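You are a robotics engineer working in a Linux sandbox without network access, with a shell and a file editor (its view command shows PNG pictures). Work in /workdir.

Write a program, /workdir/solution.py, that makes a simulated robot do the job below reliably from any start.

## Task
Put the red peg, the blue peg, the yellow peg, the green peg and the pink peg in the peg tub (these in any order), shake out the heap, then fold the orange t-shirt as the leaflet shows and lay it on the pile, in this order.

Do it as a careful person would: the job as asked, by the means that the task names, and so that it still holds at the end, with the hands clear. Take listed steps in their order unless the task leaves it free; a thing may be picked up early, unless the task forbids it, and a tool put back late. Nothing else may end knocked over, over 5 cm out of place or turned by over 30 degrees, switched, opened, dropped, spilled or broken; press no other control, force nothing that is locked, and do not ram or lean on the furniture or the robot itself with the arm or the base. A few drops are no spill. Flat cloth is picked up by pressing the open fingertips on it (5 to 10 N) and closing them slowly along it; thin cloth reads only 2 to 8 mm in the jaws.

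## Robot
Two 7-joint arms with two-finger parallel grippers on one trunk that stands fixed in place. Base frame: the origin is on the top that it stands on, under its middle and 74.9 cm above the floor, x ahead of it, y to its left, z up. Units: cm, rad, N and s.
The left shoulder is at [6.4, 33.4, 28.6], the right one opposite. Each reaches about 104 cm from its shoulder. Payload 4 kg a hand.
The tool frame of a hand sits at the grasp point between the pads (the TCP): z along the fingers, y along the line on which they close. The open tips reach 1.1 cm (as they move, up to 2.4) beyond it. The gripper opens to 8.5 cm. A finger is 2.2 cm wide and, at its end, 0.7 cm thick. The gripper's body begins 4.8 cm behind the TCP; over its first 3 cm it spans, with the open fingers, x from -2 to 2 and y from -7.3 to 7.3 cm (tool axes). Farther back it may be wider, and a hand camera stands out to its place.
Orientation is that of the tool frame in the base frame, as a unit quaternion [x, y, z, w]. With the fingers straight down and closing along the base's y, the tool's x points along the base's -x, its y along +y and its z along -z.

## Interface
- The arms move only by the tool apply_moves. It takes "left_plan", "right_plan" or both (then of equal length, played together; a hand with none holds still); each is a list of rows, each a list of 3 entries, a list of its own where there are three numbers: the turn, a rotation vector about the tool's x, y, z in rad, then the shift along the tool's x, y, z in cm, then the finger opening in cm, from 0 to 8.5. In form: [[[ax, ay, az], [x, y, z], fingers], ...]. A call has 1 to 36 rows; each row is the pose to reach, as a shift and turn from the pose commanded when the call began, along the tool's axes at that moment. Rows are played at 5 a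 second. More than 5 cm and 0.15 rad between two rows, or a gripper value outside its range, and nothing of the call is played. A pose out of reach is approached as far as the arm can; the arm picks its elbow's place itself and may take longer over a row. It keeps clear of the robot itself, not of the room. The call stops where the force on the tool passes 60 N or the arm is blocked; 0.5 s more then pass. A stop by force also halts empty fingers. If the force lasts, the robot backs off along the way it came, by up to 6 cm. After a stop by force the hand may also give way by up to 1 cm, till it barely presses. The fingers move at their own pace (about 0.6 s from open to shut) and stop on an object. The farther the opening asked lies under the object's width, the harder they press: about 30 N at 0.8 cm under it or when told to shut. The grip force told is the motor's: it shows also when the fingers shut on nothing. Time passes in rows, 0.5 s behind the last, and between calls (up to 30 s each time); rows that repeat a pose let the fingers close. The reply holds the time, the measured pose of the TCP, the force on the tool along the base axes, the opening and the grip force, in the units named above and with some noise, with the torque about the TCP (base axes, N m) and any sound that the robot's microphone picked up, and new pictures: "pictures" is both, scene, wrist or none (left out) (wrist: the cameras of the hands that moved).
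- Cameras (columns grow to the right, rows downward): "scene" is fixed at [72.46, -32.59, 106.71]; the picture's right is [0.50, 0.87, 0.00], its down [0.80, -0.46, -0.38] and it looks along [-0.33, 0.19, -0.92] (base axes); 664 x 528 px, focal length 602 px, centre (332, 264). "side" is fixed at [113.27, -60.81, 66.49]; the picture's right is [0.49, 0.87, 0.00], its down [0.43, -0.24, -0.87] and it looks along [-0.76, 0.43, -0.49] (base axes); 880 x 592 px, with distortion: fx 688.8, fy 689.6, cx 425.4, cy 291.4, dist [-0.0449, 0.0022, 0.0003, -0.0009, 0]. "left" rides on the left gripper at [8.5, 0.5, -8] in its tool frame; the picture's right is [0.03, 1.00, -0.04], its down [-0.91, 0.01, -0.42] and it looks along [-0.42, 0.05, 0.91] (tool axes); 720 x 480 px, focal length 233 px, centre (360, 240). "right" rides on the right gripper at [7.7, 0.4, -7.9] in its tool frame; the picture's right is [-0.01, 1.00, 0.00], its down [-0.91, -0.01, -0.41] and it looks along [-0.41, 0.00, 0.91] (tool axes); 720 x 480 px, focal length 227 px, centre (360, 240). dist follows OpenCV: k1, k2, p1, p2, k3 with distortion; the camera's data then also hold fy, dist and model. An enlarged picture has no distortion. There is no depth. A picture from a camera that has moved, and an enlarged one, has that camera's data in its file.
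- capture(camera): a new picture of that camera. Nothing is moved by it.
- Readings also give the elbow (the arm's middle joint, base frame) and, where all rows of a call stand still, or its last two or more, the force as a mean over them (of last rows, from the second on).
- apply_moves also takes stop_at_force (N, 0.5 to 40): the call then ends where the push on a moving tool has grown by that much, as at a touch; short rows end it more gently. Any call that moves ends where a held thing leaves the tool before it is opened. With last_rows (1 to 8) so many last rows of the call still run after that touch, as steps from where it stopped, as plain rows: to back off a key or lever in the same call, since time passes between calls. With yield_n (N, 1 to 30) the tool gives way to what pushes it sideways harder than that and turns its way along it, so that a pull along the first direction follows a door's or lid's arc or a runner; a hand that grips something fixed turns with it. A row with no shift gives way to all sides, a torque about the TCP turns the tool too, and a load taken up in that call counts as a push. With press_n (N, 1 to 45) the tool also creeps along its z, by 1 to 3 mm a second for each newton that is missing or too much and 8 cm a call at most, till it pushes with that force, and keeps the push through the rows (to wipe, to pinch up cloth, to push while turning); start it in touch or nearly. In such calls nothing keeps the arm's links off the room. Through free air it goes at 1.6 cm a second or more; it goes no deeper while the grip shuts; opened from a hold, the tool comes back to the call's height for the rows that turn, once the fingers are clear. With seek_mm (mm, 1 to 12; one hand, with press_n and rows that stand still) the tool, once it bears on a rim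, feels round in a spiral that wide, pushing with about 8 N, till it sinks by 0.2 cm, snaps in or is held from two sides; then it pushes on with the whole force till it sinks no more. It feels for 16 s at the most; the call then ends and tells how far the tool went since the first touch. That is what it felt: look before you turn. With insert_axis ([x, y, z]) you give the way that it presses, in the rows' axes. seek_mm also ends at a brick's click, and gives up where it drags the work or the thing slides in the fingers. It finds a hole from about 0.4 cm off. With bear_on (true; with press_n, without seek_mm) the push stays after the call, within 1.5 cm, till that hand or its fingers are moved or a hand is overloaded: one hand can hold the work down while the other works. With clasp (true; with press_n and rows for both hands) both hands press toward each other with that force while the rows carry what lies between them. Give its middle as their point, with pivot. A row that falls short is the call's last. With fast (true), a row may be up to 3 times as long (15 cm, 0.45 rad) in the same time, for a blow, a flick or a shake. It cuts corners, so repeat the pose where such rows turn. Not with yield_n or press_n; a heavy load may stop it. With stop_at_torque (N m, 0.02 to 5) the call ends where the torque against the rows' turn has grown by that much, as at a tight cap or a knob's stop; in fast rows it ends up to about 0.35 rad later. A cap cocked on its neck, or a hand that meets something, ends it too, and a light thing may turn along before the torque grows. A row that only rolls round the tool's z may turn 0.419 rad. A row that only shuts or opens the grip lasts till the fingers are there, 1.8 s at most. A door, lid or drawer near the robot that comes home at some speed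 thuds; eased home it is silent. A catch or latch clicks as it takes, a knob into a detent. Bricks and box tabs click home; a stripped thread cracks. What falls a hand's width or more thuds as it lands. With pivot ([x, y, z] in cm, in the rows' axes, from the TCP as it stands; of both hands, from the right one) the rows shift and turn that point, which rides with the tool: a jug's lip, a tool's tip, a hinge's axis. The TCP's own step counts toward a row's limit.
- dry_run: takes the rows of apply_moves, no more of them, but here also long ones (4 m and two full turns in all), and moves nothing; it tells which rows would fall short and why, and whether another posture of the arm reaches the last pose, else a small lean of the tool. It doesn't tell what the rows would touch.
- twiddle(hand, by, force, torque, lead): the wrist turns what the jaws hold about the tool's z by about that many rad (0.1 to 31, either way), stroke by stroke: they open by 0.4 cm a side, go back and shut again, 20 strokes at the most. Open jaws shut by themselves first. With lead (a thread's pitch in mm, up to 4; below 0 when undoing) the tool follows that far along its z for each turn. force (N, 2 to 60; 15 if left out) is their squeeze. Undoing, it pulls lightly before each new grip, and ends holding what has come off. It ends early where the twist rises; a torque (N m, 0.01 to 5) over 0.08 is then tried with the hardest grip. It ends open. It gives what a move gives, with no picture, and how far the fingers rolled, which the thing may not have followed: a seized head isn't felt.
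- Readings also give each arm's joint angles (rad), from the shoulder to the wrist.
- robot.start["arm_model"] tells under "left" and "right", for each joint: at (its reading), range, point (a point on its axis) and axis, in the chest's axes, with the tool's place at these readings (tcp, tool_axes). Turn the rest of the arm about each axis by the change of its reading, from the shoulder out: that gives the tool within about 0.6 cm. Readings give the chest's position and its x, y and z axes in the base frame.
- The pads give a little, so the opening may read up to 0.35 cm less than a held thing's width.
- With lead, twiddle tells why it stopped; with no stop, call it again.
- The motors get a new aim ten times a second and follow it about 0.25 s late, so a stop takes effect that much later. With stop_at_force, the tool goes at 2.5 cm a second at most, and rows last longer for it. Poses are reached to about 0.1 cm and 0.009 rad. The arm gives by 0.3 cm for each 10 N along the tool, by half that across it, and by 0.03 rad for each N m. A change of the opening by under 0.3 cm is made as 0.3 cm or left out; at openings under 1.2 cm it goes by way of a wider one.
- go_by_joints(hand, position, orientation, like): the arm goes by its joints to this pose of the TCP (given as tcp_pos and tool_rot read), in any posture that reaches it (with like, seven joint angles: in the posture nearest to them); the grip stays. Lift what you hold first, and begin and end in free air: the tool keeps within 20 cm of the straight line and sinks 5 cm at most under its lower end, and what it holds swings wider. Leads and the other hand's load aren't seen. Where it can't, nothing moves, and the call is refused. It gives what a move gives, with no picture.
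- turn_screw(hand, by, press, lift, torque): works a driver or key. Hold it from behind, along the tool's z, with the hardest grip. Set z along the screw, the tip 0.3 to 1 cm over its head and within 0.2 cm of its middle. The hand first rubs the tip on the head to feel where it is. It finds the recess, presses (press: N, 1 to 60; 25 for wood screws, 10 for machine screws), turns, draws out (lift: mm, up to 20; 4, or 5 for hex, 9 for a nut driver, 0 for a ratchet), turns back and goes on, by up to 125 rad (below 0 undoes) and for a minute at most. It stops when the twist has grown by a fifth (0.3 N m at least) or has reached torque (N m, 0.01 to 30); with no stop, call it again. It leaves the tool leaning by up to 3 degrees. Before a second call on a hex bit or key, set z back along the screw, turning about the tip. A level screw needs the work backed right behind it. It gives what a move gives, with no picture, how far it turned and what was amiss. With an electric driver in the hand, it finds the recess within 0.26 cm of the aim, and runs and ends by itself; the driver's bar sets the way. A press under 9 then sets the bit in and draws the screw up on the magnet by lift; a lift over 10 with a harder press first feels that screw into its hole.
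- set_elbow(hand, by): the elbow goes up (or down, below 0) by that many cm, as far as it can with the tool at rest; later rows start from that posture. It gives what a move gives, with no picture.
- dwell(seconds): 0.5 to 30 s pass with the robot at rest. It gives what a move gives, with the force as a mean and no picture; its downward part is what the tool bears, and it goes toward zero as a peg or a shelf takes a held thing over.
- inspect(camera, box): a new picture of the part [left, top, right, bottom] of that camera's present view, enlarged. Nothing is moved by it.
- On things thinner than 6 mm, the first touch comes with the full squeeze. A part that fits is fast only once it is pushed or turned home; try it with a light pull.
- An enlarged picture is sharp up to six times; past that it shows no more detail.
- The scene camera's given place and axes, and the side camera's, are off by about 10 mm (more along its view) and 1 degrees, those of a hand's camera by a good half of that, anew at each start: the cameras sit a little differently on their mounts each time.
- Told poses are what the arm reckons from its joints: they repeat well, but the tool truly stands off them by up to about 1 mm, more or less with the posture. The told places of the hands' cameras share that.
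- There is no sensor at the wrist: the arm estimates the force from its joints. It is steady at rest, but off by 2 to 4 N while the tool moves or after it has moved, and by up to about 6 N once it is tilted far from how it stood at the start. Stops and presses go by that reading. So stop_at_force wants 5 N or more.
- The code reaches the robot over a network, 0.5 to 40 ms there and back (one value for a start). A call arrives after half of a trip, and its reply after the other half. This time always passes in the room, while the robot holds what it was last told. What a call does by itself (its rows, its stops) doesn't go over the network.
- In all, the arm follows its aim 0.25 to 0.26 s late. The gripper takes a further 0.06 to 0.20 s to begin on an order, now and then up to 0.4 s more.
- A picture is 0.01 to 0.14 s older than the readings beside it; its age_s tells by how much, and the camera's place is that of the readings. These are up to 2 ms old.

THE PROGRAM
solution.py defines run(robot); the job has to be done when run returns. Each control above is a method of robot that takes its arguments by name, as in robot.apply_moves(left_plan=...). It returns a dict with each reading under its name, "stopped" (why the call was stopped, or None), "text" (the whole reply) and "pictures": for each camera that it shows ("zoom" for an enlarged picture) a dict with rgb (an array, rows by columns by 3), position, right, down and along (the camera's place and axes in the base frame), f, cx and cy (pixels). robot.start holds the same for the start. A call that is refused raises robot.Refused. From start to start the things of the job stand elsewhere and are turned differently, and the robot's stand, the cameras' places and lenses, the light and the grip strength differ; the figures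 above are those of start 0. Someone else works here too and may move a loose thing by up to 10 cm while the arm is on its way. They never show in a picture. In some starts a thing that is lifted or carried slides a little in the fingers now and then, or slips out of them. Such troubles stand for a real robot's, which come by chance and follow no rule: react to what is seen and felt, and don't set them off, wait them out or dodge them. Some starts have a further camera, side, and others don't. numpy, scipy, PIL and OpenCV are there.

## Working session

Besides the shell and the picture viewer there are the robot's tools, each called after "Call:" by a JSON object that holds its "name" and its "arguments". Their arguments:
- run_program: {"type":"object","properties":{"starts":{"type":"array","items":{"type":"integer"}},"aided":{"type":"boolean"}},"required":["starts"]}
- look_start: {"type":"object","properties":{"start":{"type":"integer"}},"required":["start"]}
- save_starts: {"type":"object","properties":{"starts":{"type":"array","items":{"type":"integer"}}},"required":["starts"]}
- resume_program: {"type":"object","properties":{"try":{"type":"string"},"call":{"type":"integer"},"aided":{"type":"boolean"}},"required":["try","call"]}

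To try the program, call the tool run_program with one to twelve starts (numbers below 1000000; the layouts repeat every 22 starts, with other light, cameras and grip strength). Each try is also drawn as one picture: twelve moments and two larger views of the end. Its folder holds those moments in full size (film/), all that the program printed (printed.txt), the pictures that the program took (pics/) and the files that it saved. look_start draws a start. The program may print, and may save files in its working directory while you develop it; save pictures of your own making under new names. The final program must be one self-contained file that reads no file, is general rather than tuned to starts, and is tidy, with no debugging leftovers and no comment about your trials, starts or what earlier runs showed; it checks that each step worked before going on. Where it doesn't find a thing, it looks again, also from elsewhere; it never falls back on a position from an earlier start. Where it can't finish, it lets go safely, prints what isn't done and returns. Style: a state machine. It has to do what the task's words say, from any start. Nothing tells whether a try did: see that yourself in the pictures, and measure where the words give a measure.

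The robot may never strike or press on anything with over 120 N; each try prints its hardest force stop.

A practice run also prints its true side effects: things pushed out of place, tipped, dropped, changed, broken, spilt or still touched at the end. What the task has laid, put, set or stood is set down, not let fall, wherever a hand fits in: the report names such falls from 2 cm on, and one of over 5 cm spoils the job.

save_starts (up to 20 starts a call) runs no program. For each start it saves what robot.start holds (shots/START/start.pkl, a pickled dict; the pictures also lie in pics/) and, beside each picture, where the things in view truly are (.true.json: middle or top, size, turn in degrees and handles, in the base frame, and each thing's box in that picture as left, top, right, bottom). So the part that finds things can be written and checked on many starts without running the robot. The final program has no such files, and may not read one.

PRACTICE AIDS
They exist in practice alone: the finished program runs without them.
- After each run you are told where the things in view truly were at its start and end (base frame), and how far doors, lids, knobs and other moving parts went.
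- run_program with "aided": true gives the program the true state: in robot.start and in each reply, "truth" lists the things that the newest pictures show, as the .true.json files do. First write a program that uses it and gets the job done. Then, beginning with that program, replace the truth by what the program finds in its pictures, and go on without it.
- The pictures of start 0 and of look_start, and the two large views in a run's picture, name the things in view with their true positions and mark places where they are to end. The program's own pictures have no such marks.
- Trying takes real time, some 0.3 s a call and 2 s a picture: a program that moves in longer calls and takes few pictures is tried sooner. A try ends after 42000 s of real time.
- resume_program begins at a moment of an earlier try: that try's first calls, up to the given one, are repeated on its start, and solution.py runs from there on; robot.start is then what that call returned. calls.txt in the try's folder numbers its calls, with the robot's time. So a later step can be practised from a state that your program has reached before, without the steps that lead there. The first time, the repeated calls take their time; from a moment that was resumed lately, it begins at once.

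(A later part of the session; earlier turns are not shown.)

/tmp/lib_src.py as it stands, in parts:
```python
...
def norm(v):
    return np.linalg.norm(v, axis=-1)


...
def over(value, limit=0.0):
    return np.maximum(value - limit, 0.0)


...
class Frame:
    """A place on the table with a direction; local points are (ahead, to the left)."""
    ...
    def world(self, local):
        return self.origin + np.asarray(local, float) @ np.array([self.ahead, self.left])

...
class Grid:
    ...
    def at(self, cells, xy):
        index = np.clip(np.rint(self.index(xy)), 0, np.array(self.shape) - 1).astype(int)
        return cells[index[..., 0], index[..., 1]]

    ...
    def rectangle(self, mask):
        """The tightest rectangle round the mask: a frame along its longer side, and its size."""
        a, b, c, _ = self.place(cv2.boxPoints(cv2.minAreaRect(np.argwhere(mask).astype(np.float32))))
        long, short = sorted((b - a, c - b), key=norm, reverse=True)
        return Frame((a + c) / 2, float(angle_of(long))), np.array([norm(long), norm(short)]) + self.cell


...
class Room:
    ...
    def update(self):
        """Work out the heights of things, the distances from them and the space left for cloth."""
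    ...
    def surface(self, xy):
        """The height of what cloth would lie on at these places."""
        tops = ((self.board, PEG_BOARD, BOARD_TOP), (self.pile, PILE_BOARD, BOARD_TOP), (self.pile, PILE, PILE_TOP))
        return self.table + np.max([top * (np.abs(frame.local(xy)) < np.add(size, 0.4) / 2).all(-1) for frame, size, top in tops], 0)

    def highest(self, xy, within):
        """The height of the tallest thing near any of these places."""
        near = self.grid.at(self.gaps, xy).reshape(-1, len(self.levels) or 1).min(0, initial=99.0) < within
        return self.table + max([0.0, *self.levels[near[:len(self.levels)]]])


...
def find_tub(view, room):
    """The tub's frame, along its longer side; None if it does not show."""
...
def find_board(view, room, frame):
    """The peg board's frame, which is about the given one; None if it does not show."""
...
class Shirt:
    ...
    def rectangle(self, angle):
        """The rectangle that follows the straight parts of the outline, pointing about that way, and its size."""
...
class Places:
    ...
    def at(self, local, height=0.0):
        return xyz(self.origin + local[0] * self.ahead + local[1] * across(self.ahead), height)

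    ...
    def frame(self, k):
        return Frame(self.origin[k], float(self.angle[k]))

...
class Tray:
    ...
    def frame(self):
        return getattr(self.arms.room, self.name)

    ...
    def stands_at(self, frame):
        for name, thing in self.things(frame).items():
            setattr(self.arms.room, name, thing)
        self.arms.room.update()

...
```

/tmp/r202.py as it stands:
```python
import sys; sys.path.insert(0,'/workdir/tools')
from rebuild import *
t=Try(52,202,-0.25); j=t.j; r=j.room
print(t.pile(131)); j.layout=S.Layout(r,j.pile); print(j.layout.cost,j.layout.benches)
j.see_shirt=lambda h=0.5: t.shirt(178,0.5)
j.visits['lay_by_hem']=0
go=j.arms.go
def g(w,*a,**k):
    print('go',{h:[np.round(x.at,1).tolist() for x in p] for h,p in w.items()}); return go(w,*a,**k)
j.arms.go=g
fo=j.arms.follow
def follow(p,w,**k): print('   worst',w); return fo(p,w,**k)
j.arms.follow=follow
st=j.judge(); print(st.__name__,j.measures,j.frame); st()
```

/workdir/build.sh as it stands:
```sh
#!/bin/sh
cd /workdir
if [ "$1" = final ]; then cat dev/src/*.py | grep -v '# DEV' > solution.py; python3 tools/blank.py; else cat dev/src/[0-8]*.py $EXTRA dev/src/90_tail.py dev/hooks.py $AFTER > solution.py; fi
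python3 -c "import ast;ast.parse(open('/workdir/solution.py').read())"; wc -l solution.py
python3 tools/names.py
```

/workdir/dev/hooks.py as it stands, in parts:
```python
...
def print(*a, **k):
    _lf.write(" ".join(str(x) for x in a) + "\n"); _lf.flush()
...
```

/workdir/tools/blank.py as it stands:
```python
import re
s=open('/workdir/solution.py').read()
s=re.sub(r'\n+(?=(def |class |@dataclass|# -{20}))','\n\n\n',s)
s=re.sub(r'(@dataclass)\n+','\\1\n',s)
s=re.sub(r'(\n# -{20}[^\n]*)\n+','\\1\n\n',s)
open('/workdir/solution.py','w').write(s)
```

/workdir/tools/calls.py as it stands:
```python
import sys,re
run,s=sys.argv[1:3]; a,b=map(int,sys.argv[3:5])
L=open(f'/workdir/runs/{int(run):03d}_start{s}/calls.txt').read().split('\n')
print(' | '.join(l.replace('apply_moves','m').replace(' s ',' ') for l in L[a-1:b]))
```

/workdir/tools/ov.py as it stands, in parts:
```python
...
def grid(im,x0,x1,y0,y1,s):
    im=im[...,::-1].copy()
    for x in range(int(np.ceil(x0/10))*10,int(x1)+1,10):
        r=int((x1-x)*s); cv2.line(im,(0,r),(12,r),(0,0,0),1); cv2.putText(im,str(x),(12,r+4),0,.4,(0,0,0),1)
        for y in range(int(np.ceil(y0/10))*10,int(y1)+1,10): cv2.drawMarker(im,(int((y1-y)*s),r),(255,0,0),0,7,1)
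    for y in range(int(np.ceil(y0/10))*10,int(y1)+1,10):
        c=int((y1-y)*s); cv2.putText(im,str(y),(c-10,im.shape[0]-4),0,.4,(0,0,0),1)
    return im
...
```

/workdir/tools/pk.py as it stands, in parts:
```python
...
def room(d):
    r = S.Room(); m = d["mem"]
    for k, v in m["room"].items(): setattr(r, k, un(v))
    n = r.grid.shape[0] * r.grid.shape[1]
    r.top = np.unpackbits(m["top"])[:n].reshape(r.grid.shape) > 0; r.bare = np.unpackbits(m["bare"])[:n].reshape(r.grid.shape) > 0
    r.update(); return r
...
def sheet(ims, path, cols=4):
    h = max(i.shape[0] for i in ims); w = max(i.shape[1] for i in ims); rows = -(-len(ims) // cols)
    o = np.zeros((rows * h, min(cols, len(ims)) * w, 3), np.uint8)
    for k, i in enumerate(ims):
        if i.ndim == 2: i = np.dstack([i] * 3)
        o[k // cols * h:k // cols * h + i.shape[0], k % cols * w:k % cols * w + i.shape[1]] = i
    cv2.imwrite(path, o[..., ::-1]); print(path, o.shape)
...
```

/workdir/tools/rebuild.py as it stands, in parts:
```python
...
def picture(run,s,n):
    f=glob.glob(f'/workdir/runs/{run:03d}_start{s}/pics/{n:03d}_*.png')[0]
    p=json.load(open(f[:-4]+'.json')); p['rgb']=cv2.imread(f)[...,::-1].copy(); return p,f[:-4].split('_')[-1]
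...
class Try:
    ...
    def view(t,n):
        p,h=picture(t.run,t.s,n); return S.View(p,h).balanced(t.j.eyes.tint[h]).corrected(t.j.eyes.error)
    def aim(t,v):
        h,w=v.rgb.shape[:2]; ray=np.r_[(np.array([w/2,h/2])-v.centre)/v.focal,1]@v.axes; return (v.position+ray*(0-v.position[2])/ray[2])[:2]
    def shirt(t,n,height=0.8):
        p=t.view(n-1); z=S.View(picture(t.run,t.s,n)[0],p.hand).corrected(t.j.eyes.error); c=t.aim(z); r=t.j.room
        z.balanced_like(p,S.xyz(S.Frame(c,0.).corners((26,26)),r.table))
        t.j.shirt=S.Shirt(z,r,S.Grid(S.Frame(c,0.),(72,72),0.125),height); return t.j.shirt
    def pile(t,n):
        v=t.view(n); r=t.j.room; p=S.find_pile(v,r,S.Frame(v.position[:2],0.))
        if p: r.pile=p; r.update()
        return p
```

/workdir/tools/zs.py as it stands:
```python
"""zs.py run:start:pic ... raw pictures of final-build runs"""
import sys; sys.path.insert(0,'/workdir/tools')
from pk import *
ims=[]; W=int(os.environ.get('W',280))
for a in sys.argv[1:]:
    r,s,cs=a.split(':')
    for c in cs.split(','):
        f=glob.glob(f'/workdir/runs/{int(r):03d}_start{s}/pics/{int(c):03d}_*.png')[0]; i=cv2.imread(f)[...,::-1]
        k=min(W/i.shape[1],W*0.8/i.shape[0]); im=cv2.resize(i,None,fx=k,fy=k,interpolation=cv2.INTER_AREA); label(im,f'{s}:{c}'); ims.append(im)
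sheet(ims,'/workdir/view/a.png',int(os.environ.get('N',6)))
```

```bash
cd /workdir && sed -n 110,474p dev/src/10_arms.py
```

```text
        columns = np.min([np.hypot(norm(balls[:, :13, :2] - s[:2]), over(balls[:, :13, 2], 33.0)) - 2.5 * (s is not shoulder)
                          for s in SHOULDER.values()], 0) - np.where(balls[:, :13, 2] > 20, 6.0, 4.6)
        spare = room.distance(balls) - self.radii
        cost += 3.0 * over(1.5, spare)[:, bulky].sum(1) + 0.3 * over(4.0, spare[:, bulky].min(1))
        cost += 1.2 * over(5.5, spare[:, 13:].min(1)) + 3.0 * np.clip(3.5 - spare[:, 17:].min(1), 0.0, 3.0)
        cost += 6.0 * over(self.radii + 0.5, balls[..., 2] - room.table)[:, bulky].sum(1)
        cost += 3.0 * over(self.radii[:13] + 1.5, columns).sum(1)
        keep = np.argsort(cost)[:most] if most else slice(None)
        self.poses, self.cost, self.balls = poses[keep], cost[keep], balls[keep]

    @staticmethod
    def _joint_cost(shoulder, elbow, wrist, axes):
        span, forearm = norm(wrist - shoulder), unit(wrist - elbow)
        outward = unit(xyz(wrist - shoulder, 0.0))
        pitch = np.arcsin((unit(elbow - shoulder) * outward).sum(-1))
        hinge = np.cross(forearm, axes[..., 2])
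        bend = np.arccos(np.clip((forearm * axes[..., 2]).sum(-1), -1, 1))
        droop = np.arcsin(np.clip((hinge * np.cross(UP, outward)).sum(-1), -1, 1))
        roll = np.arccos(np.clip(-(unit(hinge) * axes[..., 1]).sum(-1), -1, 1))
        return (12 * over(span, 72.0) + 0.05 * over(span, 62.0) + 12 * over(26.0, span) + 1.5 * over(deg(10), pitch)
                + 40 * over(bend, deg(110)) + 20 * over(deg(18), droop) + 20 * over(roll, deg(145)) + 0.04 * roll ** 2)

    def gaps_to(self, other, choice, slim):
        """The gaps to one pose of the other arm; a slim arm has nothing standing off its axis."""
        use = np.r_[0:5, 13:20] if slim else np.arange(20)
        balls, radii = other.balls[choice, use], (other.radii + SWAY)[use]
        flat = self.balls.reshape(-1, 3)
        apart = np.sqrt(over((flat ** 2).sum(1)[:, None] + (balls ** 2).sum(1) - 2 * flat @ balls.T))
        return ((apart - radii).min(1).reshape(len(self.poses), -1) - self.radii - SWAY).min(1)

    def gaps(self, other):
        """The gaps to the other arm, pose by pose."""
        apart = norm(self.balls[:, :, None] - other.balls[:, None])
        return (apart - (self.radii + SWAY)[:, None] - other.radii - SWAY).min((1, 2))


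class Arms:
    """Plans and plays the moves of both arms."""

    def __init__(self, robot, room):
        self.robot, self.room, self.now = robot, room, robot.start
        self.grip = {hand: min(8.5, self.opening(hand)) for hand in HANDS}
        self.meetings = 0
        self.pressing = {}      # the commanded axes of hands that give under a press
        self.mount = {}
        for hand in HANDS:
            picture = robot.start["pictures"].get(hand) or robot.capture(camera=hand)["pictures"][hand]
            tcp, axes = self.tool(hand)
            self.mount[hand] = ((picture["position"] - tcp) @ axes,
                                np.array([picture["right"], picture["down"], picture["along"]]) @ axes,
                                np.array([picture["cx"], picture["cy"]]) / picture["f"])

    def tool(self, hand):
        return np.array(self.now[hand + "_tcp_pos"]), Rotation.from_quat(self.now[hand + "_tool_rot"]).as_matrix()

    def pose(self, hand):
        tcp, axes = self.tool(hand)
        tip = tcp + tip_offset(axes, self.grip[hand])
        lean = unit(axes[:2, 2]) * math.acos(min(1.0, -axes[2, 2]))
        upright = Rotation.from_rotvec(xyz(across(lean), 0.0)).apply(axes[:, 0])
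        heading = azimuth(hand, tip) + wrap(angle_of(upright) - azimuth(hand, tip))
        return np.array([*tip, heading, *lean, self.grip[hand]])

    def tip(self, hand):
        return self.pose(hand)[:3]

    def opening(self, hand):
        return float(self.now[hand + "_opening"])

    def force(self, hand):
        return np.array(self.now[hand + "_wrist_force"])

    def call(self, control, **arguments):
        try:
            reply = getattr(self.robot, control)(**arguments)
        except self.robot.Refused as refusal:
            raise Trouble(f"{control} was refused: {refusal}") from refusal
        if "left_tcp_pos" in reply:
            self.now = reply
        if control in ("apply_moves", "go_by_joints"):
            self.pressing = {}
        return reply

    # ---- planning

    def nearness(self, gap):
        """The cost of a gap between the arms; it grows each time that they have been in each other's way."""
        return 6.0 * over(1.2, gap) + (0.25 + 0.5 * min(self.meetings, 3)) * over(4.5, gap)

    def stances(self, hand, way):
        facing = azimuth(hand, way.at)
        if way.jaws is None:
            turn, out, side = (np.radians(a).ravel() for a in np.meshgrid(
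                np.arange(-150, 151, 15), (-45, -30, -15, 0, 12, 24, 36, 48, 60, 70), (-32, -14, 0, 14, 32)))
            heading = round(facing / deg(15)) * deg(15) + turn
            lean, cost = out[:, None] * along(facing) + side[:, None] * across(along(facing)), 0 * turn
        else:
            off, flip, out, side = (a.ravel() for a in np.meshgrid(
                np.linspace(-way.slack, way.slack, 1 + 2 * math.ceil(way.slack / deg(15) - 0.01)), (-1, 0, 1),
                np.linspace(-way.tilt, way.tilt, 1 + 2 * math.ceil(way.tilt / deg(7))),
                np.linspace(-way.cant, way.cant, 1 + 2 * math.ceil(way.cant / deg(8)))))
            heading = facing + wrap(way.jaws + math.pi / 2 + off - facing, math.pi) + flip * math.pi
            lean = (way.pitch + out[:, None]) * along(heading) + side[:, None] * across(along(heading)) + way.scoop
            cost = 4 * off ** 2 + 99 * (np.abs(heading - facing) > deg(165))
            cost += out ** 2 + 20 * side ** 2 if way.lean is None else 0
        if way.lean is not None:
            cost += 2.5 * norm(lean - way.lean) ** 2
        if way.beside:
            (frame, size, top), axes, balls = way.beside, tool_axes(heading, lean), hand_balls(way.grip)
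            points = way.at + balls[:, :3] @ axes.transpose(0, 2, 1) - tip_offset(axes, way.grip)[:, None]
            outside = xyz(np.abs(frame.local(points[..., :2])) - np.divide(size, 2), points[..., 2] - way.at[2] - top)
            cost += 4 * over(balls[:, 3], norm(over(outside))).sum(1) + 0.4 * over(norm(points[:, 4] - SHOULDER[hand]), 69.0)
        tips = np.tile(np.asarray(way.at, float), (len(heading), 1))
        if way.sees is not None:
            shifts = np.repeat([-24.0, -16.0, -8.0, 0.0, 10.0], len(heading))
            heading, lean = np.tile(heading, 5), np.tile(lean, (5, 1))
            tips, cost = self._viewpoints(hand, way, way.at + shifts[:, None] * xyz(along(facing), 0.0), heading, lean)
            cost += 0.1 * np.abs(shifts)
        keep = cost < cost.min() + 12
        poses = np.column_stack([tips, heading, lean, np.full(len(tips), way.grip)])
        return Stances(hand, poses[keep], cost[keep], self.room, 450)

    def _viewpoints(self, hand, way, cameras, heading, lean):
        """The fingertips' places for these places of the camera, and the cost of what it would miss."""
        offset, camera_axes, half_field = self.mount[hand]
        axes = tool_axes(heading, lean)
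        rays = unit(way.sees - cameras[:, None]) @ axes
        seen = rays @ camera_axes.T
        outside = over(np.abs(np.arctan2(seen[..., :2], seen[..., 2:])), np.arctan(half_field) - 0.05).sum(-1)
        covered = over(np.arctan2(-rays[..., 0], rays[..., 2]), math.atan2(offset[0] - 1.8, 2.5 - offset[2]))
        return cameras - axes @ offset + tip_offset(axes, way.grip), 25 * (outside + covered).max(1)

    def plan(self, ways, from_here=True):
        """The cheapest poses through each hand's ways, and the cost of the worst point and of the whole.

        For a way that is None, the hand stays as it stands now.
        """
        count = len(next(iter(ways.values())))
        stances, steps = {}, {}
        for hand in HANDS if from_here else ways:
            path = [None] * from_here + ways.get(hand, [None] * count)
            still = Stances(hand, self.pose(hand)[None], 0.0, self.room)
            still.cost[:] = 0
            known = {key: self.stances(hand, way) if way else still for key, way in {id(way): way for way in path}.items()}
            stances[hand] = [known[id(way)] for way in path]
            steps[hand] = [self._step_cost(a.poses, b.poses, *((way.turn, way.rigid) if a is not b and way else ()))
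                           for a, b, way in zip(stances[hand], stances[hand][1:], path[1:])]
        extra = {hand: [0.0] * len(stances[hand]) for hand in stances}
        chosen = {hand: self._cheapest(stances[hand], steps[hand], extra[hand]) for hand in stances}
        for slim, hand in itertools.product((True, False), HANDS) if len(stances) == 2 else ():
            extra[hand] = [self.nearness(own.gaps_to(other, choice, slim)) for own, other, choice
                           in zip(stances[hand], stances[OTHER[hand]], chosen[OTHER[hand]][0])]
            chosen[hand] = self._cheapest(stances[hand], steps[hand], extra[hand])
        worst = max((stance.cost + more)[choice] for hand in stances for stance, more, choice
                    in list(zip(stances[hand], extra[hand], chosen[hand][0]))[-count:])
        poses = {hand: np.array([s.poses[c] for s, c in zip(stances[hand], chosen[hand][0])])[-count:] for hand in ways}
        return poses, worst, sum(total for _, total in chosen.values())

    @staticmethod
    def _step_cost(before, after, turn=0.0, rigid=0.0):
        before, after = before.astype(np.float32), after.astype(np.float32)
        twist = np.abs(after[None, :, 3] - before[:, None, 3] - np.float32(turn))
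        swing = np.hypot(after[None, :, 4] - before[:, None, 4], after[None, :, 5] - before[:, None, 5])
        stiff = 1.5 if max(before[0, 6], after[0, 6]) < 2 else 0.15
        short = 1 + 20 * math.exp(-norm(after[0, :3] - before[0, :3]) / 3)
        first, second = ((poses[:, 4:6] * along(poses[:, 3])).sum(1) for poses in (before, after))
        wrench = twist + np.abs(second - first[:, None])
        return short * (stiff * twist + 0.3 * swing) + 0.2 * twist ** 2 + 0.6 * swing ** 2 + rigid * wrench

    @staticmethod
    def _cheapest(stances, steps, extra):
        total, back = stances[0].cost + extra[0], []
        for stance, step, more in zip(stances[1:], steps, extra[1:]):
            through = total[:, None].astype(np.float32) + step
            back.append(through.argmin(0))
            total = through.min(0) + stance.cost + more
        choices = [int(total.argmin())]
        for pointers in reversed(back):
            choices.insert(0, int(pointers[choices[0]]))
        return choices, float(total.min())

    def cost(self, ways):
        return self.plan(ways, from_here=False)[2]

    def route(self, ways, then):
        """Poses through the ways from which those in `then` can follow, the cost of the worst point, and the arms' least gap.

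        More points are put in where the straight way between two poses is worse than either.
        """
        more = max(map(len, then.values()), default=0)
        for _ in range(3):
            count = len(next(iter(ways.values())))
            poses, worst, _ = self.plan({hand: path + then.get(hand, path[-1:] * more) for hand, path in ways.items()})
            paths = {hand: np.vstack([self.pose(hand), *poses.get(hand, [self.pose(hand)] * count)[:count]]) for hand in HANDS}
            left, right = (Stances(hand, np.linspace(path[:-1], path[1:], 7).reshape(-1, 7), 0.0, self.room)
                           for hand, path in paths.items())
            gaps = left.gaps(right)
            cost = (np.maximum(left.cost, right.cost) + self.nearness(gaps)).reshape(7, count)
            excess = cost.max(0) - np.maximum(cost[0], cost[-1])
            if excess.max() < 2:
                break
            ways = {hand: list(path) for hand, path in ways.items()}
            for k, (hand, path) in itertools.product(np.flatnonzero(excess >= 2)[::-1], ways.items()):
                way = path[k] and replace(path[k], turn=path[k].turn / 2)
                path[k:k + 1] = [way and Way(paths[hand][k:k + 2, :3].mean(0), way.grip, turn=way.turn, rigid=way.rigid), way]
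        return {hand: paths[hand][1:] for hand in ways}, max(worst, excess.max()), gaps.min()

    # ---- moving

    def play(self, poses, pace=STEADY, hold=0, **options):
        """Go through the poses; returns whether a touch that was asked for ended the move."""
        paths = {hand: [self.pose(hand)] for hand in poses}
        for goals in zip(*poses.values()):
            stretches = [(path[-1], goal) for path, goal in zip(paths.values(), goals)]
            landing = pace[0] > 5 and any(goal[2] < min(start[2] - 1, self.room.table + 10) for start, goal in stretches)
            rows = next((n for n in range(1, 60) if all(self._within(hand, np.linspace(*stretch, n + 1), STEADY if landing else pace)
                                                        for hand, stretch in zip(paths, stretches))), 60)
            for path, stretch in zip(paths.values(), stretches):
                path.extend(np.linspace(*stretch, rows + 1)[1:])
        paths = {hand: np.array(path[1:] + path[-1:] * hold) for hand, path in paths.items()}
        if pace[0] > 5:
            options["fast"] = True
        done, setbacks = 0, 0
        while done < len(next(iter(paths.values()))):
            part = {hand: path[done:done + 36] for hand, path in paths.items()}
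            gives = bool(self.pressing) or "press_n" in options
            leeway = 1.5 + 0.08 * max(norm(self.force(hand)) for hand in part)      # a hand that bears on something stands off its aim
            reply = self.call("apply_moves", pictures="none", **options,
                              **{hand + "_plan": self._rows(hand, path) for hand, path in part.items()})
            self.grip.update({hand: float(path[-1, 6]) for hand, path in part.items()})
            slipped = "left the tool" in (reply["stopped"] or "")
            if reply["stopped"] and not slipped:
                if "stop_at_force" in options:
                    return True
                raise Trouble(f"a move was stopped: {reply['stopped']}")
            if "fast" in options and not slipped and self._misses(part)[-1] > 0.6:
                self.call("dwell", seconds=0.5)
            misses = self._misses(part)
            if not slipped and (misses[-1] < leeway or gives):
                self.pressing = {hand: tool_of(path[-1])[1] for hand, path in part.items() if "press_n" in options}
                done += 36
                continue
            if slipped and any(self.opening(hand) < self.grip[hand] + 0.08 for hand in part if self.grip[hand] < 2):
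                raise Trouble("what was held left the fingers")
            blocked = max(norm(self.force(hand)) for hand in part) > 12
            if blocked or setbacks > 2 or not (slipped or any([self.raise_elbow(hand) for hand in part])):
                self.meetings += "other arm" in reply["text"]
                raise Trouble("a move fell short")
            done, setbacks = done + int(misses.argmin()), setbacks + 1
        return False

    def _misses(self, paths):
        """How far the hands are from each row of their paths."""
        return np.max([norm((path - self.pose(hand))[:, :6] * [1, 1, 1, 0, 5, 5]) for hand, path in paths.items()], 0)

    @staticmethod
    def _within(hand, path, pace):
        """Whether these rows keep to a pace, and ask no more of the shoulder and the elbow than they can follow."""
        tcp, axes = tool_of(path)
        turns = Rotation.from_matrix(axes[:-1].transpose(0, 2, 1) @ axes[1:]).magnitude()
        wrist = tcp - WRIST_TO_TCP * axes[..., 2]
        forearm = unit(wrist - raised_elbow(hand, wrist)[1])
        return (norm(np.diff(path[:, :3], axis=0)).max() <= pace[0] and norm(np.diff(tcp, axis=0)).max() <= pace[0] + 0.6
                and turns.max() <= pace[1] and norm(np.diff(forearm, axis=0)).max() <= max(0.16, pace[1] - 0.14)
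                and np.abs(wrap(np.diff(azimuth(hand, wrist)))).max() <= 0.24)

    def _rows(self, hand, path):
        origin, start = self.tool(hand)
        start = self.pressing.get(hand, start)
        tcp, axes = tool_of(path)
        turns, shifts = Rotation.from_matrix(start.T @ axes).as_rotvec(), (tcp - origin) @ start
        return [[t.tolist(), s.tolist(), float(g)] for t, s, g in zip(turns, shifts, np.clip(path[:, 6], 0, 8.5))]

    def nudge(self, shifts, grip=None, **options):
        """Shift hands from where they are, through one offset or several, without turning them."""
        poses = {}
        for hand, offsets in shifts.items():
            poses[hand] = self.pose(hand) + np.pad(np.atleast_2d(offsets).astype(float), ((0, 0), (0, 4)))
            poses[hand][:, 6] = self.grip[hand] if grip is None else grip
        return self.play(poses, **options)

    def go(self, ways, then=None, **options):
        """Go through the ways, in poses from which the ways in `then` can follow."""
        return self.follow(*self.route(ways, then or {})[:2], **options)

    def follow(self, poses, worst, **options):
        if worst > UNDOABLE:
            raise Trouble("the arms can't get there")
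        return self.play(poses, **options)

    def travel(self, goals, clearance, then=None, detour=True):
        """Take the hands over everything to their goals: at once, in turn, or by way of their rests if they would meet.

        A hand without a goal goes to its rest.
        """
        rests = {hand: Way(REST[hand], max(self.grip[hand], 3.0)) for hand in HANDS if norm(self.tip(hand) - REST[hand]) > 2}
        detour, goals = detour and len(goals) == 2 and rests, {**rests, **goals}
        if not goals:
            return
        count = 1 + math.ceil(max(norm((goal.at - self.tip(hand))[:2]) for hand, goal in goals.items()) / 16)
        arcs = {hand: self._arc(hand, goal, clearance, count) for hand, goal in goals.items()}
        poses, worst, gap = self.route(arcs, then or {})
        for first in HANDS if len(goals) == 2 and worst > 3 else ():
            ahead, behind = arcs[first], arcs[OTHER[first]]
            in_turn = self.route({first: ahead + ahead[-1:] * len(behind), OTHER[first]: [None] * len(ahead) + behind}, then or {})
            if in_turn[1] + self.nearness(in_turn[2]) < worst + self.nearness(gap) - 1.5:
                poses, worst, gap = in_turn
        if detour and (gap < 0.5 or worst > UNDOABLE):
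            self.travel({}, 16.0)
            return self.travel(goals, clearance, then, False)
        self.follow(poses, worst, pace=BRISK)
        for hand in goals:
            self.raise_elbow(hand)
            wound = abs(self.now[hand + "_joint angles"][0] + SIDE[hand] * azimuth(hand, self.tip(hand))) > 1.7
            if wound and self.tip(hand)[2] > self.room.table + 8:
                self.unwind(hand, self.pose(hand)[:6])

    def _arc(self, hand, goal, clearance, count):
        """Ways round the shoulder to a goal, each high enough for the stretches before and after it."""
        end = goal.at if goal.sees is None else self.stances(hand, goal).poses[0, :3]
        ends = [(azimuth(hand, p), max(20.0, norm(p[:2] - SHOULDER[hand][:2])), p[2]) for p in (self.tip(hand), end)]
        fine = np.linspace(*ends, 8 * count - 7)
        track = SHOULDER[hand][:2] + along(fine[:, 0]) * fine[:, 1:2]
        return [Way(xyz(track[k], max(fine[k, 2], self.room.highest(track[max(k - 8, 0):k + 9], 5.0) + 6.0,
                                      self.room.table + clearance)), goal.grip) for k in range(0, len(fine), 8)] + [goal]

    def rise(self, height):
        """Open both hands and take them up to at least that height, and toward the middle of their reach."""
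        shifts = {}
        for hand in HANDS:
            tip = self.tip(hand)
            climb, radius = over(height, tip[2]), norm(tip[:2] - SHOULDER[hand][:2])
            back = xyz(along(azimuth(hand, tip)), 0.0) * np.clip(48 - radius, -0.8 * climb, 0.4 * climb)
            shifts[hand] = [min(climb, 5.0) * UP + 0.1 * back, climb * UP + back]
        self.nudge(shifts, grip=4.0)

    def part(self):
        """Take each hand a little up and, where there is room, away from the other arm."""
        poses = {}
        for hand in HANDS:
            outward = SIDE[hand] * across(along(azimuth(hand, self.tip(hand))))
            choices = self.pose(hand) + [[*(step * outward), 3, 0, 0, 0, 0] for step in (6, 3, 0)]
            poses[hand] = Stances(hand, choices, np.arange(3.0), self.room, 1).poses
        self.play(poses)

    def swivel(self, hand):
        """How far the elbow has drifted from its highest place."""
        tcp, axes = self.tool(hand)
        return norm(raised_elbow(hand, tcp - WRIST_TO_TCP * axes[:, 2])[1] - self.now[hand + "_elbow"])

    def raise_elbow(self, hand):
        """Raise an elbow that has drifted, the sooner the nearer the arm is to things; returns whether it had."""
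        upper_arm = np.linspace(self.now[hand + "_elbow"], SHOULDER[hand], 6)[:4]
        drifted = self.swivel(hand) > np.interp(self.room.distance(upper_arm).min(), (11.0, 16.0), (5.0, 8.5))
        if drifted:
            self.call("set_elbow", hand=hand, by=20)
        return drifted

    def unwind(self, hand, pose):
        """Go by the joints to a pose high over the table, elbow up and wrist unwound."""
        tcp, axes = tool_of(np.array([*pose, self.grip[hand]]))
        self.call("go_by_joints", hand=hand, position=tcp.tolist(), orientation=Rotation.from_matrix(axes).as_quat().tolist(),
                  like=[float(-SIDE[hand] * azimuth(hand, tcp)), 0.4, 0.0, 1.5, 0.0, 1.2, 0.0])
```

```bash
cd /workdir && python3 - <<'E'
import sys
sys.path.insert(0,'tools'); from ed import F
with F('60') as f:
    f.rep("""        half, choices = widest / 2 - 2, []
        low = list(itertools.product(np.linspace(last, 0.75 * last + 0.25 * first, 5), (half + 1, -half - 1)))
        free = np.minimum(self.room.clear, self.room.inland + 1)
        cost += 0.4 * np.max([over(3.5, self.room.grid.at(free, places.at(point))) for point in low], 0) ** 2
""","""        half, choices = max(widest - 2, norm(spots[0].bite - spots[1].bite)) / 2 - 1, []
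        tracks = np.array(list(itertools.product(np.linspace(last, 0.75 * last + 0.25 * first, 5), (1, -1))))
        free = np.minimum(self.room.clear, self.room.inland + 1)
        cost += 0.4 * np.max([over(3.5, self.room.grid.at(free, places.at(point))) for point in tracks * (1, half + 1)], 0) ** 2
""")
    f.rep("""        floor, forward = self.room.surface(frame.world(low[:2])).max(), np.sign(last - first) * frame.ahead
        floors = [max(floor, self.room.highest(frame.world(low), 2.5))] * (len(path) - 1) + [floor]
""","""        tracks = frame.world(tracks * (1, span / 2))
        floor, forward = self.room.surface(tracks[:2]).max(), np.sign(last - first) * frame.ahead
        floors = [max(floor, self.room.highest(tracks, 2.5))] * (len(path) - 1) + [max(floor, self.room.highest(tracks[:2], 1.5))]
""")
E
python3 /tmp/r202.py | tail -7; W=270 N=7 python3 - <<'E'
import glob,os
print(' '.join(os.path.basename(f)[:-4] for f in sorted(glob.glob('/workdir/runs/052_start199/pics/*.png'))))
print(' '.join(os.path.basename(f)[:-4] for f in sorted(glob.glob('/workdir/runs/052_start203/pics/*.png'))))
E
```

```text
   worst 0.6582251678030666
go {'left': [[39.9, 11.1, 45.8], [39.9, 11.1, 37.8], [38.9, 8.3, 31.8], [35.1, -2.0, 21.8], [31.3, -12.4, 11.9], [27.6, -22.7, 2.0], [25.9, -27.4, 1.5]], 'right': [[82.2, -4.3, 45.8], [82.2, -4.3, 37.8], [81.2, -7.1, 31.8], [77.4, -17.4, 21.8], [73.6, -27.8, 11.9], [69.9, -38.1, 2.0], [68.2, -42.8, 1.5]]}
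   worst 0.8436998397773066
go {'left': [[24.2, -32.1, 1.5]], 'right': [[66.5, -47.5, 1.5]]}
   worst 0.24511809739443763
go {'left': [[24.2, -32.1, 8.5]], 'right': [[66.5, -47.5, 8.5]]}
   worst 0.3291267555098729
000_left 000_right 000_scene 000_side 006_left 007_right 009_left 010_right 013_left 014_right 024_left 027_left 035_left 044_left 047_left 056_left 063_left 066_left 074_left 083_left 085_right 093_right 101_left 104_right 113_right 121_left 123_left 143_left 147_left 148_zoom 160_right 161_zoom 172_right 175_right 176_zoom 190_right 191_zoom 205_left 206_zoom 220_left 221_zoom 232_left 233_zoom 243_left 244_zoom 261_left 262_zoom 265_left 277_left 279_left 280_zoom 296_left 297_zoom 306_left 307_zoom 318_left 319_zoom 328_left 329_zoom 340_left 341_zoom 343_left 354_left 356_left 357_zoom 369_right 370_zoom 382_right 383_zoom 397_right 398_zoom 414_left 415_zoom 417_left 418_zoom 429_right 430_zoom 441_right 442_zoom 456_right 457_zoom 471_left 472_zoom 485_left 486_zoom 495_left 496_zoom 505_left 506_zoom 516_left 517_zoom 527_left 528_zoom 530_left 541_left 543_left 544_zoom 559_left 560_zoom 562_left 572_left 575_left 589_left
000_left 000_right 000_scene 000_side 006_left 007_right 009_left 010_right 013_left 014_right 024_left 028_left 036_left 045_left 048_left 057_left 065_left 068_left 076_left 083_left 086_left 095_left 104_left 106_right 115_right 122_left 124_right 127_right 128_zoom 141_right 142_zoom 154_right 155_zoom 169_right 170_zoom 184_right 185_zoom 199_right 200_zoom 211_right 212_zoom 222_right 223_zoom 231_right 232_zoom 242_right 243_zoom 245_right 257_right 259_right 260_zoom 273_right 274_zoom 283_right 284_zoom 293_right 294_zoom 296_right 310_right 312_right 313_zoom 325_right 326_zoom 336_right 337_zoom 350_right 351_zoom 364_right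 365_zoom 378_right 380_right 381_zoom 391_right 392_zoom 401_right 402_zoom 412_right 413_zoom 415_right 428_right 430_right 431_zoom 441_right 442_zoom 445_right 456_right
```

```bash
cd /workdir && W=240 N=8 python3 tools/zs.py 52:199:244,262,280,297,307,319,329,341,343,354,356,357,369,370,544,560 52:203:200,212,223,232,243,260,274,284,294,313,381,392,402,413,431,442
```

```text
/workdir/view/a.png (640, 1920, 3)
```

View /workdir/view/a.png

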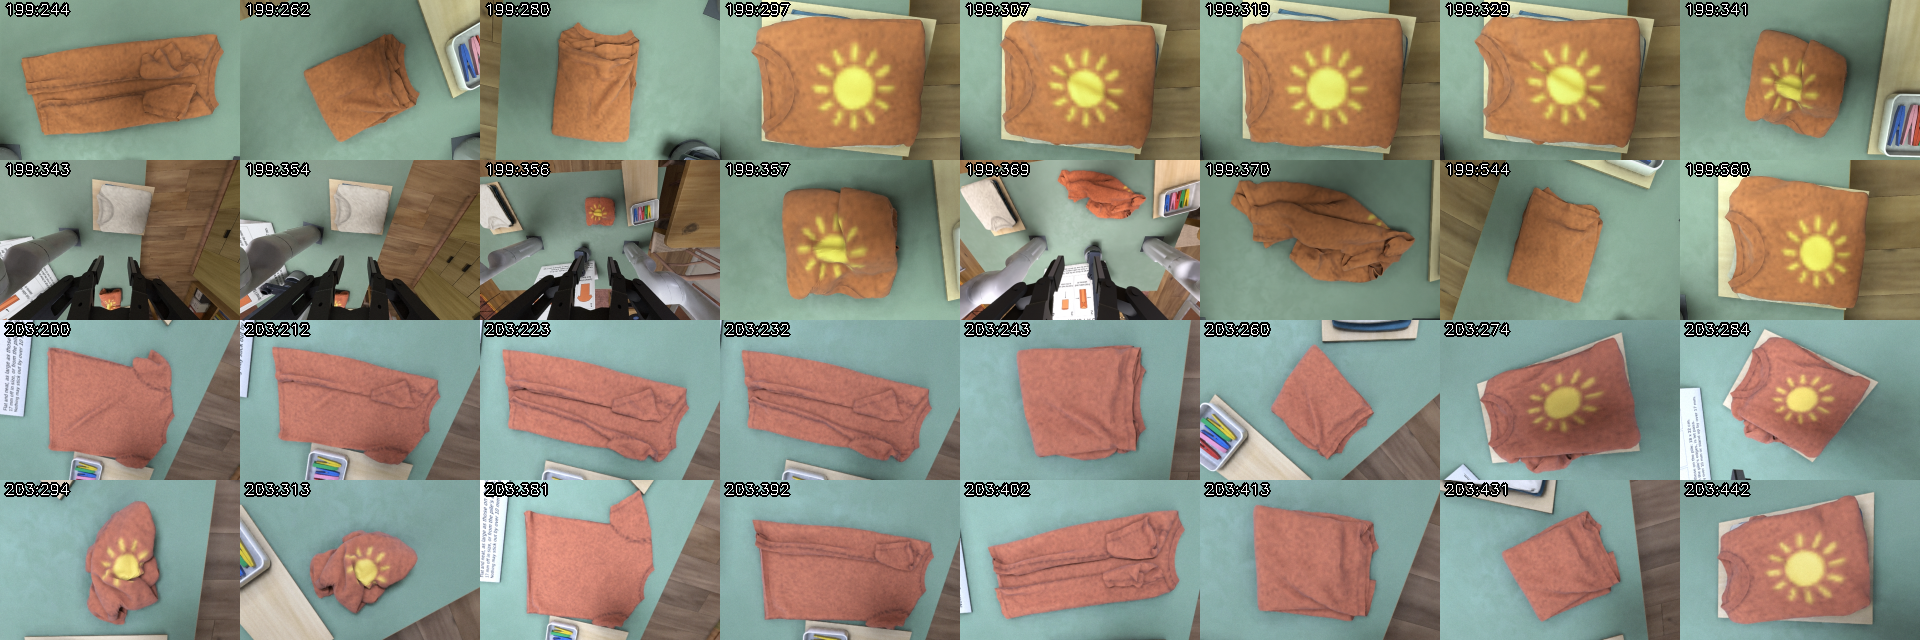

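```bash
cd /workdir && python3 - <<'E'
import glob,os
L=[l.split() for l in open('/workdir/runs/052_start199/calls.txt')]
caps=[l for l in L if l[-1] in('capture','inspect')]
P=[os.path.basename(f)[:-4] for f in sorted(glob.glob('/workdir/runs/052_start199/pics/*.png')) if not os.path.basename(f).startswith('000')]
print([(p,c[0]) for p,c in zip(P,caps) if 230<int(p[:3])<282 or 325<int(p[:3])<345 or 515<int(p[:3])<531])
E
python3 tools/calls.py 52 199 222 245; ls runs/052_start199/film; cat dev/hooks.py; cat tools/rep.sh
```

```text
[('232_left', '196'), ('233_zoom', '197'), ('243_left', '206'), ('244_zoom', '207'), ('261_left', '223'), ('262_zoom', '224'), ('265_left', '226'), ('277_left', '237'), ('279_left', '239'), ('280_zoom', '240'), ('328_left', '285'), ('329_zoom', '286'), ('340_left', '296'), ('341_zoom', '297'), ('343_left', '299'), ('516_left', '463'), ('517_zoom', '464'), ('527_left', '474'), ('528_zoom', '475'), ('530_left', '477')]
222 411.9 m | 223 412.0 capture | 224 412.0 inspect | 225 417.5 m | 226 417.6 capture | 227 430.6 m | 228 432.2 set_elbow | 229 433.8 m | 230 434.7 m | 231 436.3 m | 232 438.4 m | 233 440.0 m | 234 440.9 m | 235 442.4 m | 236 447.1 m | 237 447.1 capture | 238 452.0 m | 239 452.0 capture | 240 452.1 inspect | 241 458.1 m | 242 459.2 set_elbow | 243 461.5 m | 244 462.8 m | 245 471.0 m
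00_0s.png
01_43s.png
02_80s.png
03_115s.png
04_175s.png
05_251s.png
06_355s.png
07_498s.png
08_693s.png
09_812s.png
10_955s.png
11_1080s.png


# ======== development hooks
import os, time, pickle, traceback, builtins
_lf = open("log.txt", "a"); _t0 = time.time(); _S = {"n": 0, "truth": {}, "t": 0, "pic": 0, "job": None}
def print(*a, **k):
    _lf.write(" ".join(str(x) for x in a) + "\n"); _lf.flush()
def _r(v, n=1): return np.round(np.asarray(v, float), n).tolist()
def _short(t):
    for a, b in (("the force on the tool changed by as much as was asked; the commanded pose now lies on the row's line, as far along as the tool got", "TOUCH"), (", approached as far as the arm can", ""), (" (1 is at the shoulder)", ""), ("; the commanded pose is now the measured one", ""), (" (the readings are from after the stop)", "")): t = t.replace(a, b)
    return t
_call = Arms.call
def _logged(self, control, **kw):
    _S["n"] += 1
    try: rep = _call(self, control, **kw)
    except Trouble as e:
        print("   REFUSED", control, e); raise
    _S["t"] = self.now["t"]
    if "truth" in rep:
        tr = rep["truth"]; tr = tr["things"] if isinstance(tr, dict) else tr
        for x in tr: _S["truth"][x["name"]] = dict(x, call=_S["n"])
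    rows = len(kw.get("left_plan") or kw.get("right_plan") or [])
    o = f"   c{_S['n']} [{time.time()-_t0:.0f}s] t={self.now['t']} {control[:7]}{rows or ''}"
    for h in HANDS:
        if h + "_plan" in kw or kw.get("hand") == h:
            p = self.pose(h)
            o += f" {h[0].upper()}{_r(p[:3])} h{math.degrees(p[3]):.0f} l{_r(np.degrees(p[4:6]),0)} o{self.opening(h)} F{_r(self.force(h),0)} sw{self.swivel(h):.0f}".replace(", ", ",").replace(".0,", ",").replace(".0]", "]")
    extra = [l for l in rep["text"].split("\n") if not l.startswith(("t:", "left_", "right_", "chest", "left joints", "right joints", "taken", "truth", "stops so far")) and "times; it has" not in l]
    if extra and control == "apply_moves": o += " !! " + _short(" / ".join(extra))[:200] + f" qL{self.now['left_joint angles']} qR{self.now['right_joint angles']}" * ("reach" in rep["text"])
    if control in ("capture", "inspect"):
        _S["pic"] += 1; pic = dict(next(iter(rep["pictures"].values())))
        pic["rgb"] = cv2.imencode(".jpg", np.asarray(pic["rgb"], np.uint8)[..., ::-1], [cv2.IMWRITE_JPEG_QUALITY, 97, cv2.IMWRITE_JPEG_SAMPLING_FACTOR, cv2.IMWRITE_JPEG_SAMPLING_FACTOR_444])[1]
        pickle.dump(dict(pic=pic, hand=kw["camera"], truth=_S["truth"], state=_S.get("state"), zoom=control == "inspect", mem=_memory()), open(f"p{_S['n']:03d}.pkl", "wb"))
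        sh = _S["truth"].get("orange t-shirt")
        if sh and control == "inspect": o += f" # open {sh['lies_open']} top {sh['top_z']} own {[_r(c[:2],0) for c in sh['own_corners']]} neck {_r(sh['neck'],0)}"
    print(o)
    return rep
Arms.call = _logged
def _plain(v): return ("F", v.origin, v.angle) if isinstance(v, Frame) else v
def _memory():
    j = _S["job"]
    if j is None: return None
    r = j.room
    return dict(room={k: _plain(getattr(r, k)) for k in ("table", "leaflet", "pile", "board", "tub", "heap")}, top=np.packbits(r.top), bare=np.packbits(r.bare),
                error=j.eyes.error, tint=j.eyes.tint, grip=dict(j.arms.grip),
                job={k: _plain(v) for k, v in vars(j).items() if k not in ("room", "arms", "eyes", "cloth", "views", "shirt", "peg", "pegs", "fallback", "layout", "pile", "board", "stands_tried") and not callable(v)})
def _wrap_state(name):
    f = getattr(Job, name)
    def g(self, *a, **k):
        _S["state"] = name; print(f"== {name} t={_S['t']} c{_S['n']}")
        out = f(self, *a, **k)
        if name in ("survey", "touch_table", "study_pile"): print("   room", {k: (_r(v.origin), round(math.degrees(v.angle))) if isinstance(v, Frame) else v for k, v in vars(self.room).items() if k in ("table", "leaflet", "pile", "board", "tub", "heap")})
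        if name == "make_room": print("   bench", {s: (round(c, 1), _r(f.origin), round(math.degrees(f.angle))) for s, (c, f) in self.layout.benches.items()})
        if name in ("see_pile",): t = _S["truth"].get("folded cream t-shirt", {}); print("   pile", _r(self.room.pile.origin), round(math.degrees(self.room.pile.angle), 1), "true", t.get("centre"), t.get("yaw"))
        return out
    g.__name__ = name; setattr(Job, name, g)
for _n, _f in list(vars(Job).items()):
    if callable(_f) and not isinstance(_f, staticmethod) and _n not in ("__init__", "run", "again", "look", "see_shirt", "carry", "closed_end", "carrying", "done", "good_enough", "on_pile", "corner_spot", "put_back", "in_tub", "see_tray", "tries", "collar_pull", "overhang", "pull_shoulder") and not _n.startswith("_"): _wrap_state(_n)
Job.measures = property(None, lambda self, m: print(f"   M c{_S['n']}", _S.get("state"), " ".join(f"{k}={float(v):.3g}" if abs(float(v)) < 100 else f"{k}={v:.0f}" for k, v in m.items()), "at", _r(self.frame.origin, 0), round(math.degrees(self.frame.angle)) % 360, "open", _S["truth"].get("orange t-shirt", {}).get("lies_open")))
_plan = Arms.plan
def _lplan(self, ways, from_here=True):
    t = time.process_time(); out = _plan(self, ways, from_here)
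    if from_here and out[1] > 5: print(f"   plan worst {out[1]:.1f} {time.process_time()-t:.2f}s", {h: [_r(w.at, 0) for w in ws if w] for h, ws in ways.items()} if out[1] > 15 else "")
    return out
Arms.plan = _lplan
def run(robot):
    try:
        _S["job"] = job = Job(robot)
        job.run()
    except Exception:
        print(traceback.format_exc())
    print(f"END t={_S['t']} real={time.time()-_t0:.0f} cpu={time.process_time():.0f}")
#!/bin/sh
# compact report of a run: tools/rep.sh RUN [pattern]
for d in $(ls -d /workdir/runs/$(printf %03d $1)_start* | sort -V); do echo "## ${d##*start}"; grep -E "${2:-!!|REFUSED|^[a-z_]+: |^Not|END|Error|^   M |plan worst (1[5-9]|[2-9][0-9])}" $d/log.txt | grep -v TOUCH | sed -E 's/\[[0-9]+s\] t=[0-9.]+ //; s/^ +//; s/ qL.*//' | cut -c1-${W:-230}; done
```

```bash
cd /workdir; python3 tools/calls.py 52 199 207 224; python3 tools/calls.py 52 199 286 297;  python3 tools/calls.py 52 199 464 475; cat > /tmp/r199.py <<'E'
import sys; sys.path.insert(0,'/workdir/tools')
from rebuild import *
t=Try(52,199,-0.05); j=t.j; r=j.room
print(r.leaflet,r.board,r.tub,r.pile)
print('pile',t.pile(123))
v=t.view(143); b=S.find_board(v,r,S.Frame(t.aim(v),0.)); print('board',b); j.board.stands_at(b); r.tub=S.find_tub(v,r) or r.tub; r.update(); print(r.tub)
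for n in (243,261): 
    p,h=picture(52,199,n); print(n,h,np.round(p['position'],1),np.round(p['along'],2))
sh=t.shirt(244,0.5); print(sh.grid.rectangle(sh.mask))
sh=t.shirt(262,0.5); print(sh.grid.rectangle(sh.mask))
E
python3 /tmp/r199.py
```

```text
207 373.8 inspect | 208 383.4 m | 209 384.4 set_elbow | 210 386.4 set_elbow | 211 387.9 m | 212 389.2 m | 213 394.4 m | 214 395.6 m | 215 396.8 m | 216 398.4 m | 217 400.7 m | 218 401.9 m | 219 403.6 m | 220 406.4 m | 221 407.5 set_elbow | 222 411.9 m | 223 412.0 capture | 224 412.0 inspect
286 544.7 inspect | 287 547.0 m | 288 549.0 set_elbow | 289 550.3 m | 290 552.0 m | 291 559.1 m | 292 560.4 m | 293 562.1 m | 294 565.2 m | 295 567.9 set_elbow | 296 568.0 capture | 297 568.0 inspect
464 915.2 inspect | 465 920.5 m | 466 922.6 set_elbow | 467 924.1 m | 468 925.3 m | 469 929.9 m | 470 931.8 m | 471 933.1 m | 472 934.1 m | 473 937.0 m | 474 937.0 capture | 475 937.0 inspect
Frame(origin=array([-19.26438299,  10.29704221]), angle=np.float64(1.7453292519943295)) Frame(origin=array([ 26.54221545, -11.45533819]), angle=np.float64(0.026179938779914945)) Frame(origin=array([ 17.00229719, -11.73160614]), angle=np.float64(-1.53588974175501)) Frame(origin=array([25.03671514, 52.22994598]), angle=np.float64(0.13962634015954636))
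pile Frame(origin=array([26.46856631, 50.91172361]), angle=np.float64(3.3335788713091694))
board Frame(origin=array([ 38.14295242, -32.60426059]), angle=np.float64(0.2792526803190927))
Frame(origin=array([ 29.42708337, -35.02244387]), angle=np.float64(-1.2828170002158321))
243 left [20.3  3.1 45.8] [-0.36 -0.01 -0.93]
261 left [27.3 -8.4 45.9] [-0.35  0.08 -0.93]
(Frame(origin=array([25.40652794,  2.13640661]), angle=-1.423718041262566), array([44.1399752 , 17.69252159]))
(Frame(origin=array([27.10530089, -8.9709326 ]), angle=-1.3996477752967007), array([22.93342674, 17.96998358]))
```

```bash
cd /workdir && cat > dev/diag.py <<'E'
def run(robot):
    for k, v in robot.start.items():
        if k.startswith(("left_", "right_", "stopped", "t")) and k not in ("truth",):
            print(k, v if k != "text" else [l for l in v.split("\n") if not l.startswith(("left_", "right_", "chest"))])
    for cam in ("scene", "side", "left", "right"):
        try:
            robot.capture(camera=cam)
        except robot.Refused:
            pass
E
cp dev/diag.py solution.py
```

```text
(no output)
```

Call:
{"name": "resume_program", "arguments": {"try": "052_start199", "call": 217}}

```text
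start 199: the program ran to its end; ended at 401 s after 4 calls; force stops 0; side effects: wa peg board was pushed out of place; picture: runs/053_start199/film.png
truly, at the start (base frame, cm): red peg middle [28.8, -25.5, 0.5], turned -38.0 degrees; peg tub inside top [17.0, -11.9, 1.2], turned 92.0 degrees; blue peg middle [28.2, -11.6, 1.4], turned 180.0 degrees; yellow peg middle [28.6, -6.1, 1.4], turned -177.0 degrees; green peg middle [41.6, -24.9, 0.5], turned -125.0 degrees; pink peg middle [41.7, -8.0, 1.4], turned -109.0 degrees; orange t-shirt middle [5.4, 15.9, 3.1], its own corners (two of the hem, then the upper outer ends) [[13.3, 16.8, 0.0], [6.1, 15.6, 0.0], [0.0, 25.5, 0.0], [11.3, 8.5, 0.0]], the middle of its top edge [-3.0, 17.7, 0.4], 20% lying open; peg board middle [27.0, -11.6, 0.4], turned 92.0 degrees; peg tub middle [17.0, -11.9, 2.6], turned 92.0 degrees
truly, at the end (base frame, cm): red peg middle [29.2, -35.1, 1.8], turned 16.0 degrees; peg tub inside top [29.3, -35.3, 1.2], turned 106.0 degrees; blue peg middle [28.0, -31.3, 1.8], turned -165.0 degrees; yellow peg middle [30.1, -38.5, 1.8], turned -162.0 degrees; green peg middle [29.7, -36.7, 1.8], turned -166.0 degrees; pink peg middle [28.8, -33.5, 1.8], turned -164.0 degrees; orange t-shirt middle [27.2, -7.7, 1.2], its own corners (two of the hem, then the upper outer ends) [[28.2, -17.2, 1.7], [30.7, -17.3, 0.8], [33.3, -8.3, 0.8], [20.4, -13.5, 1.6]], the middle of its top edge [28.7, -19.1, 0.1], 25% lying open; peg tub middle [29.3, -35.3, 2.6], turned 106.0 degrees; peg board middle [38.9, -32.4, 0.4], turned 106.0 degrees
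stopped stopped in row 8 (left hand): the arm was blocked; the commanded pose is now the measured one
text ['t: 400.7', "left joints allow a turn about the tool's z of: [4.363, -3.316]", "right joints allow a turn about the tool's z of: [6.283, -1.047]", 'stops so far: 1', 'stopped in row 8 (left hand): the arm was blocked; the commanded pose is now the measured one']
t 400.7
left_tcp_pos [36.47, -11.51, 24.57]
left_tool_rot [0.946, -0.18, -0.082, 0.258]
left_wrist_force [0.2, -1.4, 0.2]
left_moment [0.32, 0.17, -0.19]
left_opening 4.08
left_grasp_force 0.0
left_joint angles [0.742, 0.513, 0.112, 1.531, -0.677, 1.114, 0.042]
left_elbow [21.6, 19.4, 65.18]
right_tcp_pos [33.02, -25.51, 24.34]
right_tool_rot [0.311, 0.931, -0.191, -0.014]
right_wrist_force [-0.8, -1.9, 0.8]
right_moment [0.31, -0.12, 0.24]
right_opening 3.49
right_grasp_force 0.1
right_joint angles [1.058, 0.257, 0.665, 1.911, 0.119, 1.304, 2.063]
right_elbow [12.01, -23.69, 69.2]
stopped in row 8 (left hand) the arm was blocked; the commanded pose is now the measured one
```

```bash
cd /workdir && ./build.sh final; ls runs/053_start199/pics runs/053_start199/film; python3 - <<'E'
import cv2,glob,numpy as np,sys
sys.path.insert(0,'tools')
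from pk import sheet
fs=[f for f in sorted(glob.glob('runs/053_start199/pics/*.png'))][-4:]
print(fs)
sheet([cv2.imread(f)[...,::-1] for f in fs],'view/a.png',2)
E
```

```text
2386 solution.py
undefined spot pt 680
runs/053_start199/film:
00_0s.png
01_29s.png
02_50s.png
03_74s.png
04_97s.png
05_115s.png
06_148s.png
07_185s.png
08_237s.png
09_299s.png
10_355s.png
11_401s.png

runs/053_start199/pics:
257_scene.json
257_scene.png
258_side.json
258_side.png
259_left.json
259_left.png
260_right.json
260_right.png
['runs/053_start199/pics/257_scene.png', 'runs/053_start199/pics/258_side.png', 'runs/053_start199/pics/259_left.png', 'runs/053_start199/pics/260_right.png']
view/a.png (1184, 1760, 3)
```

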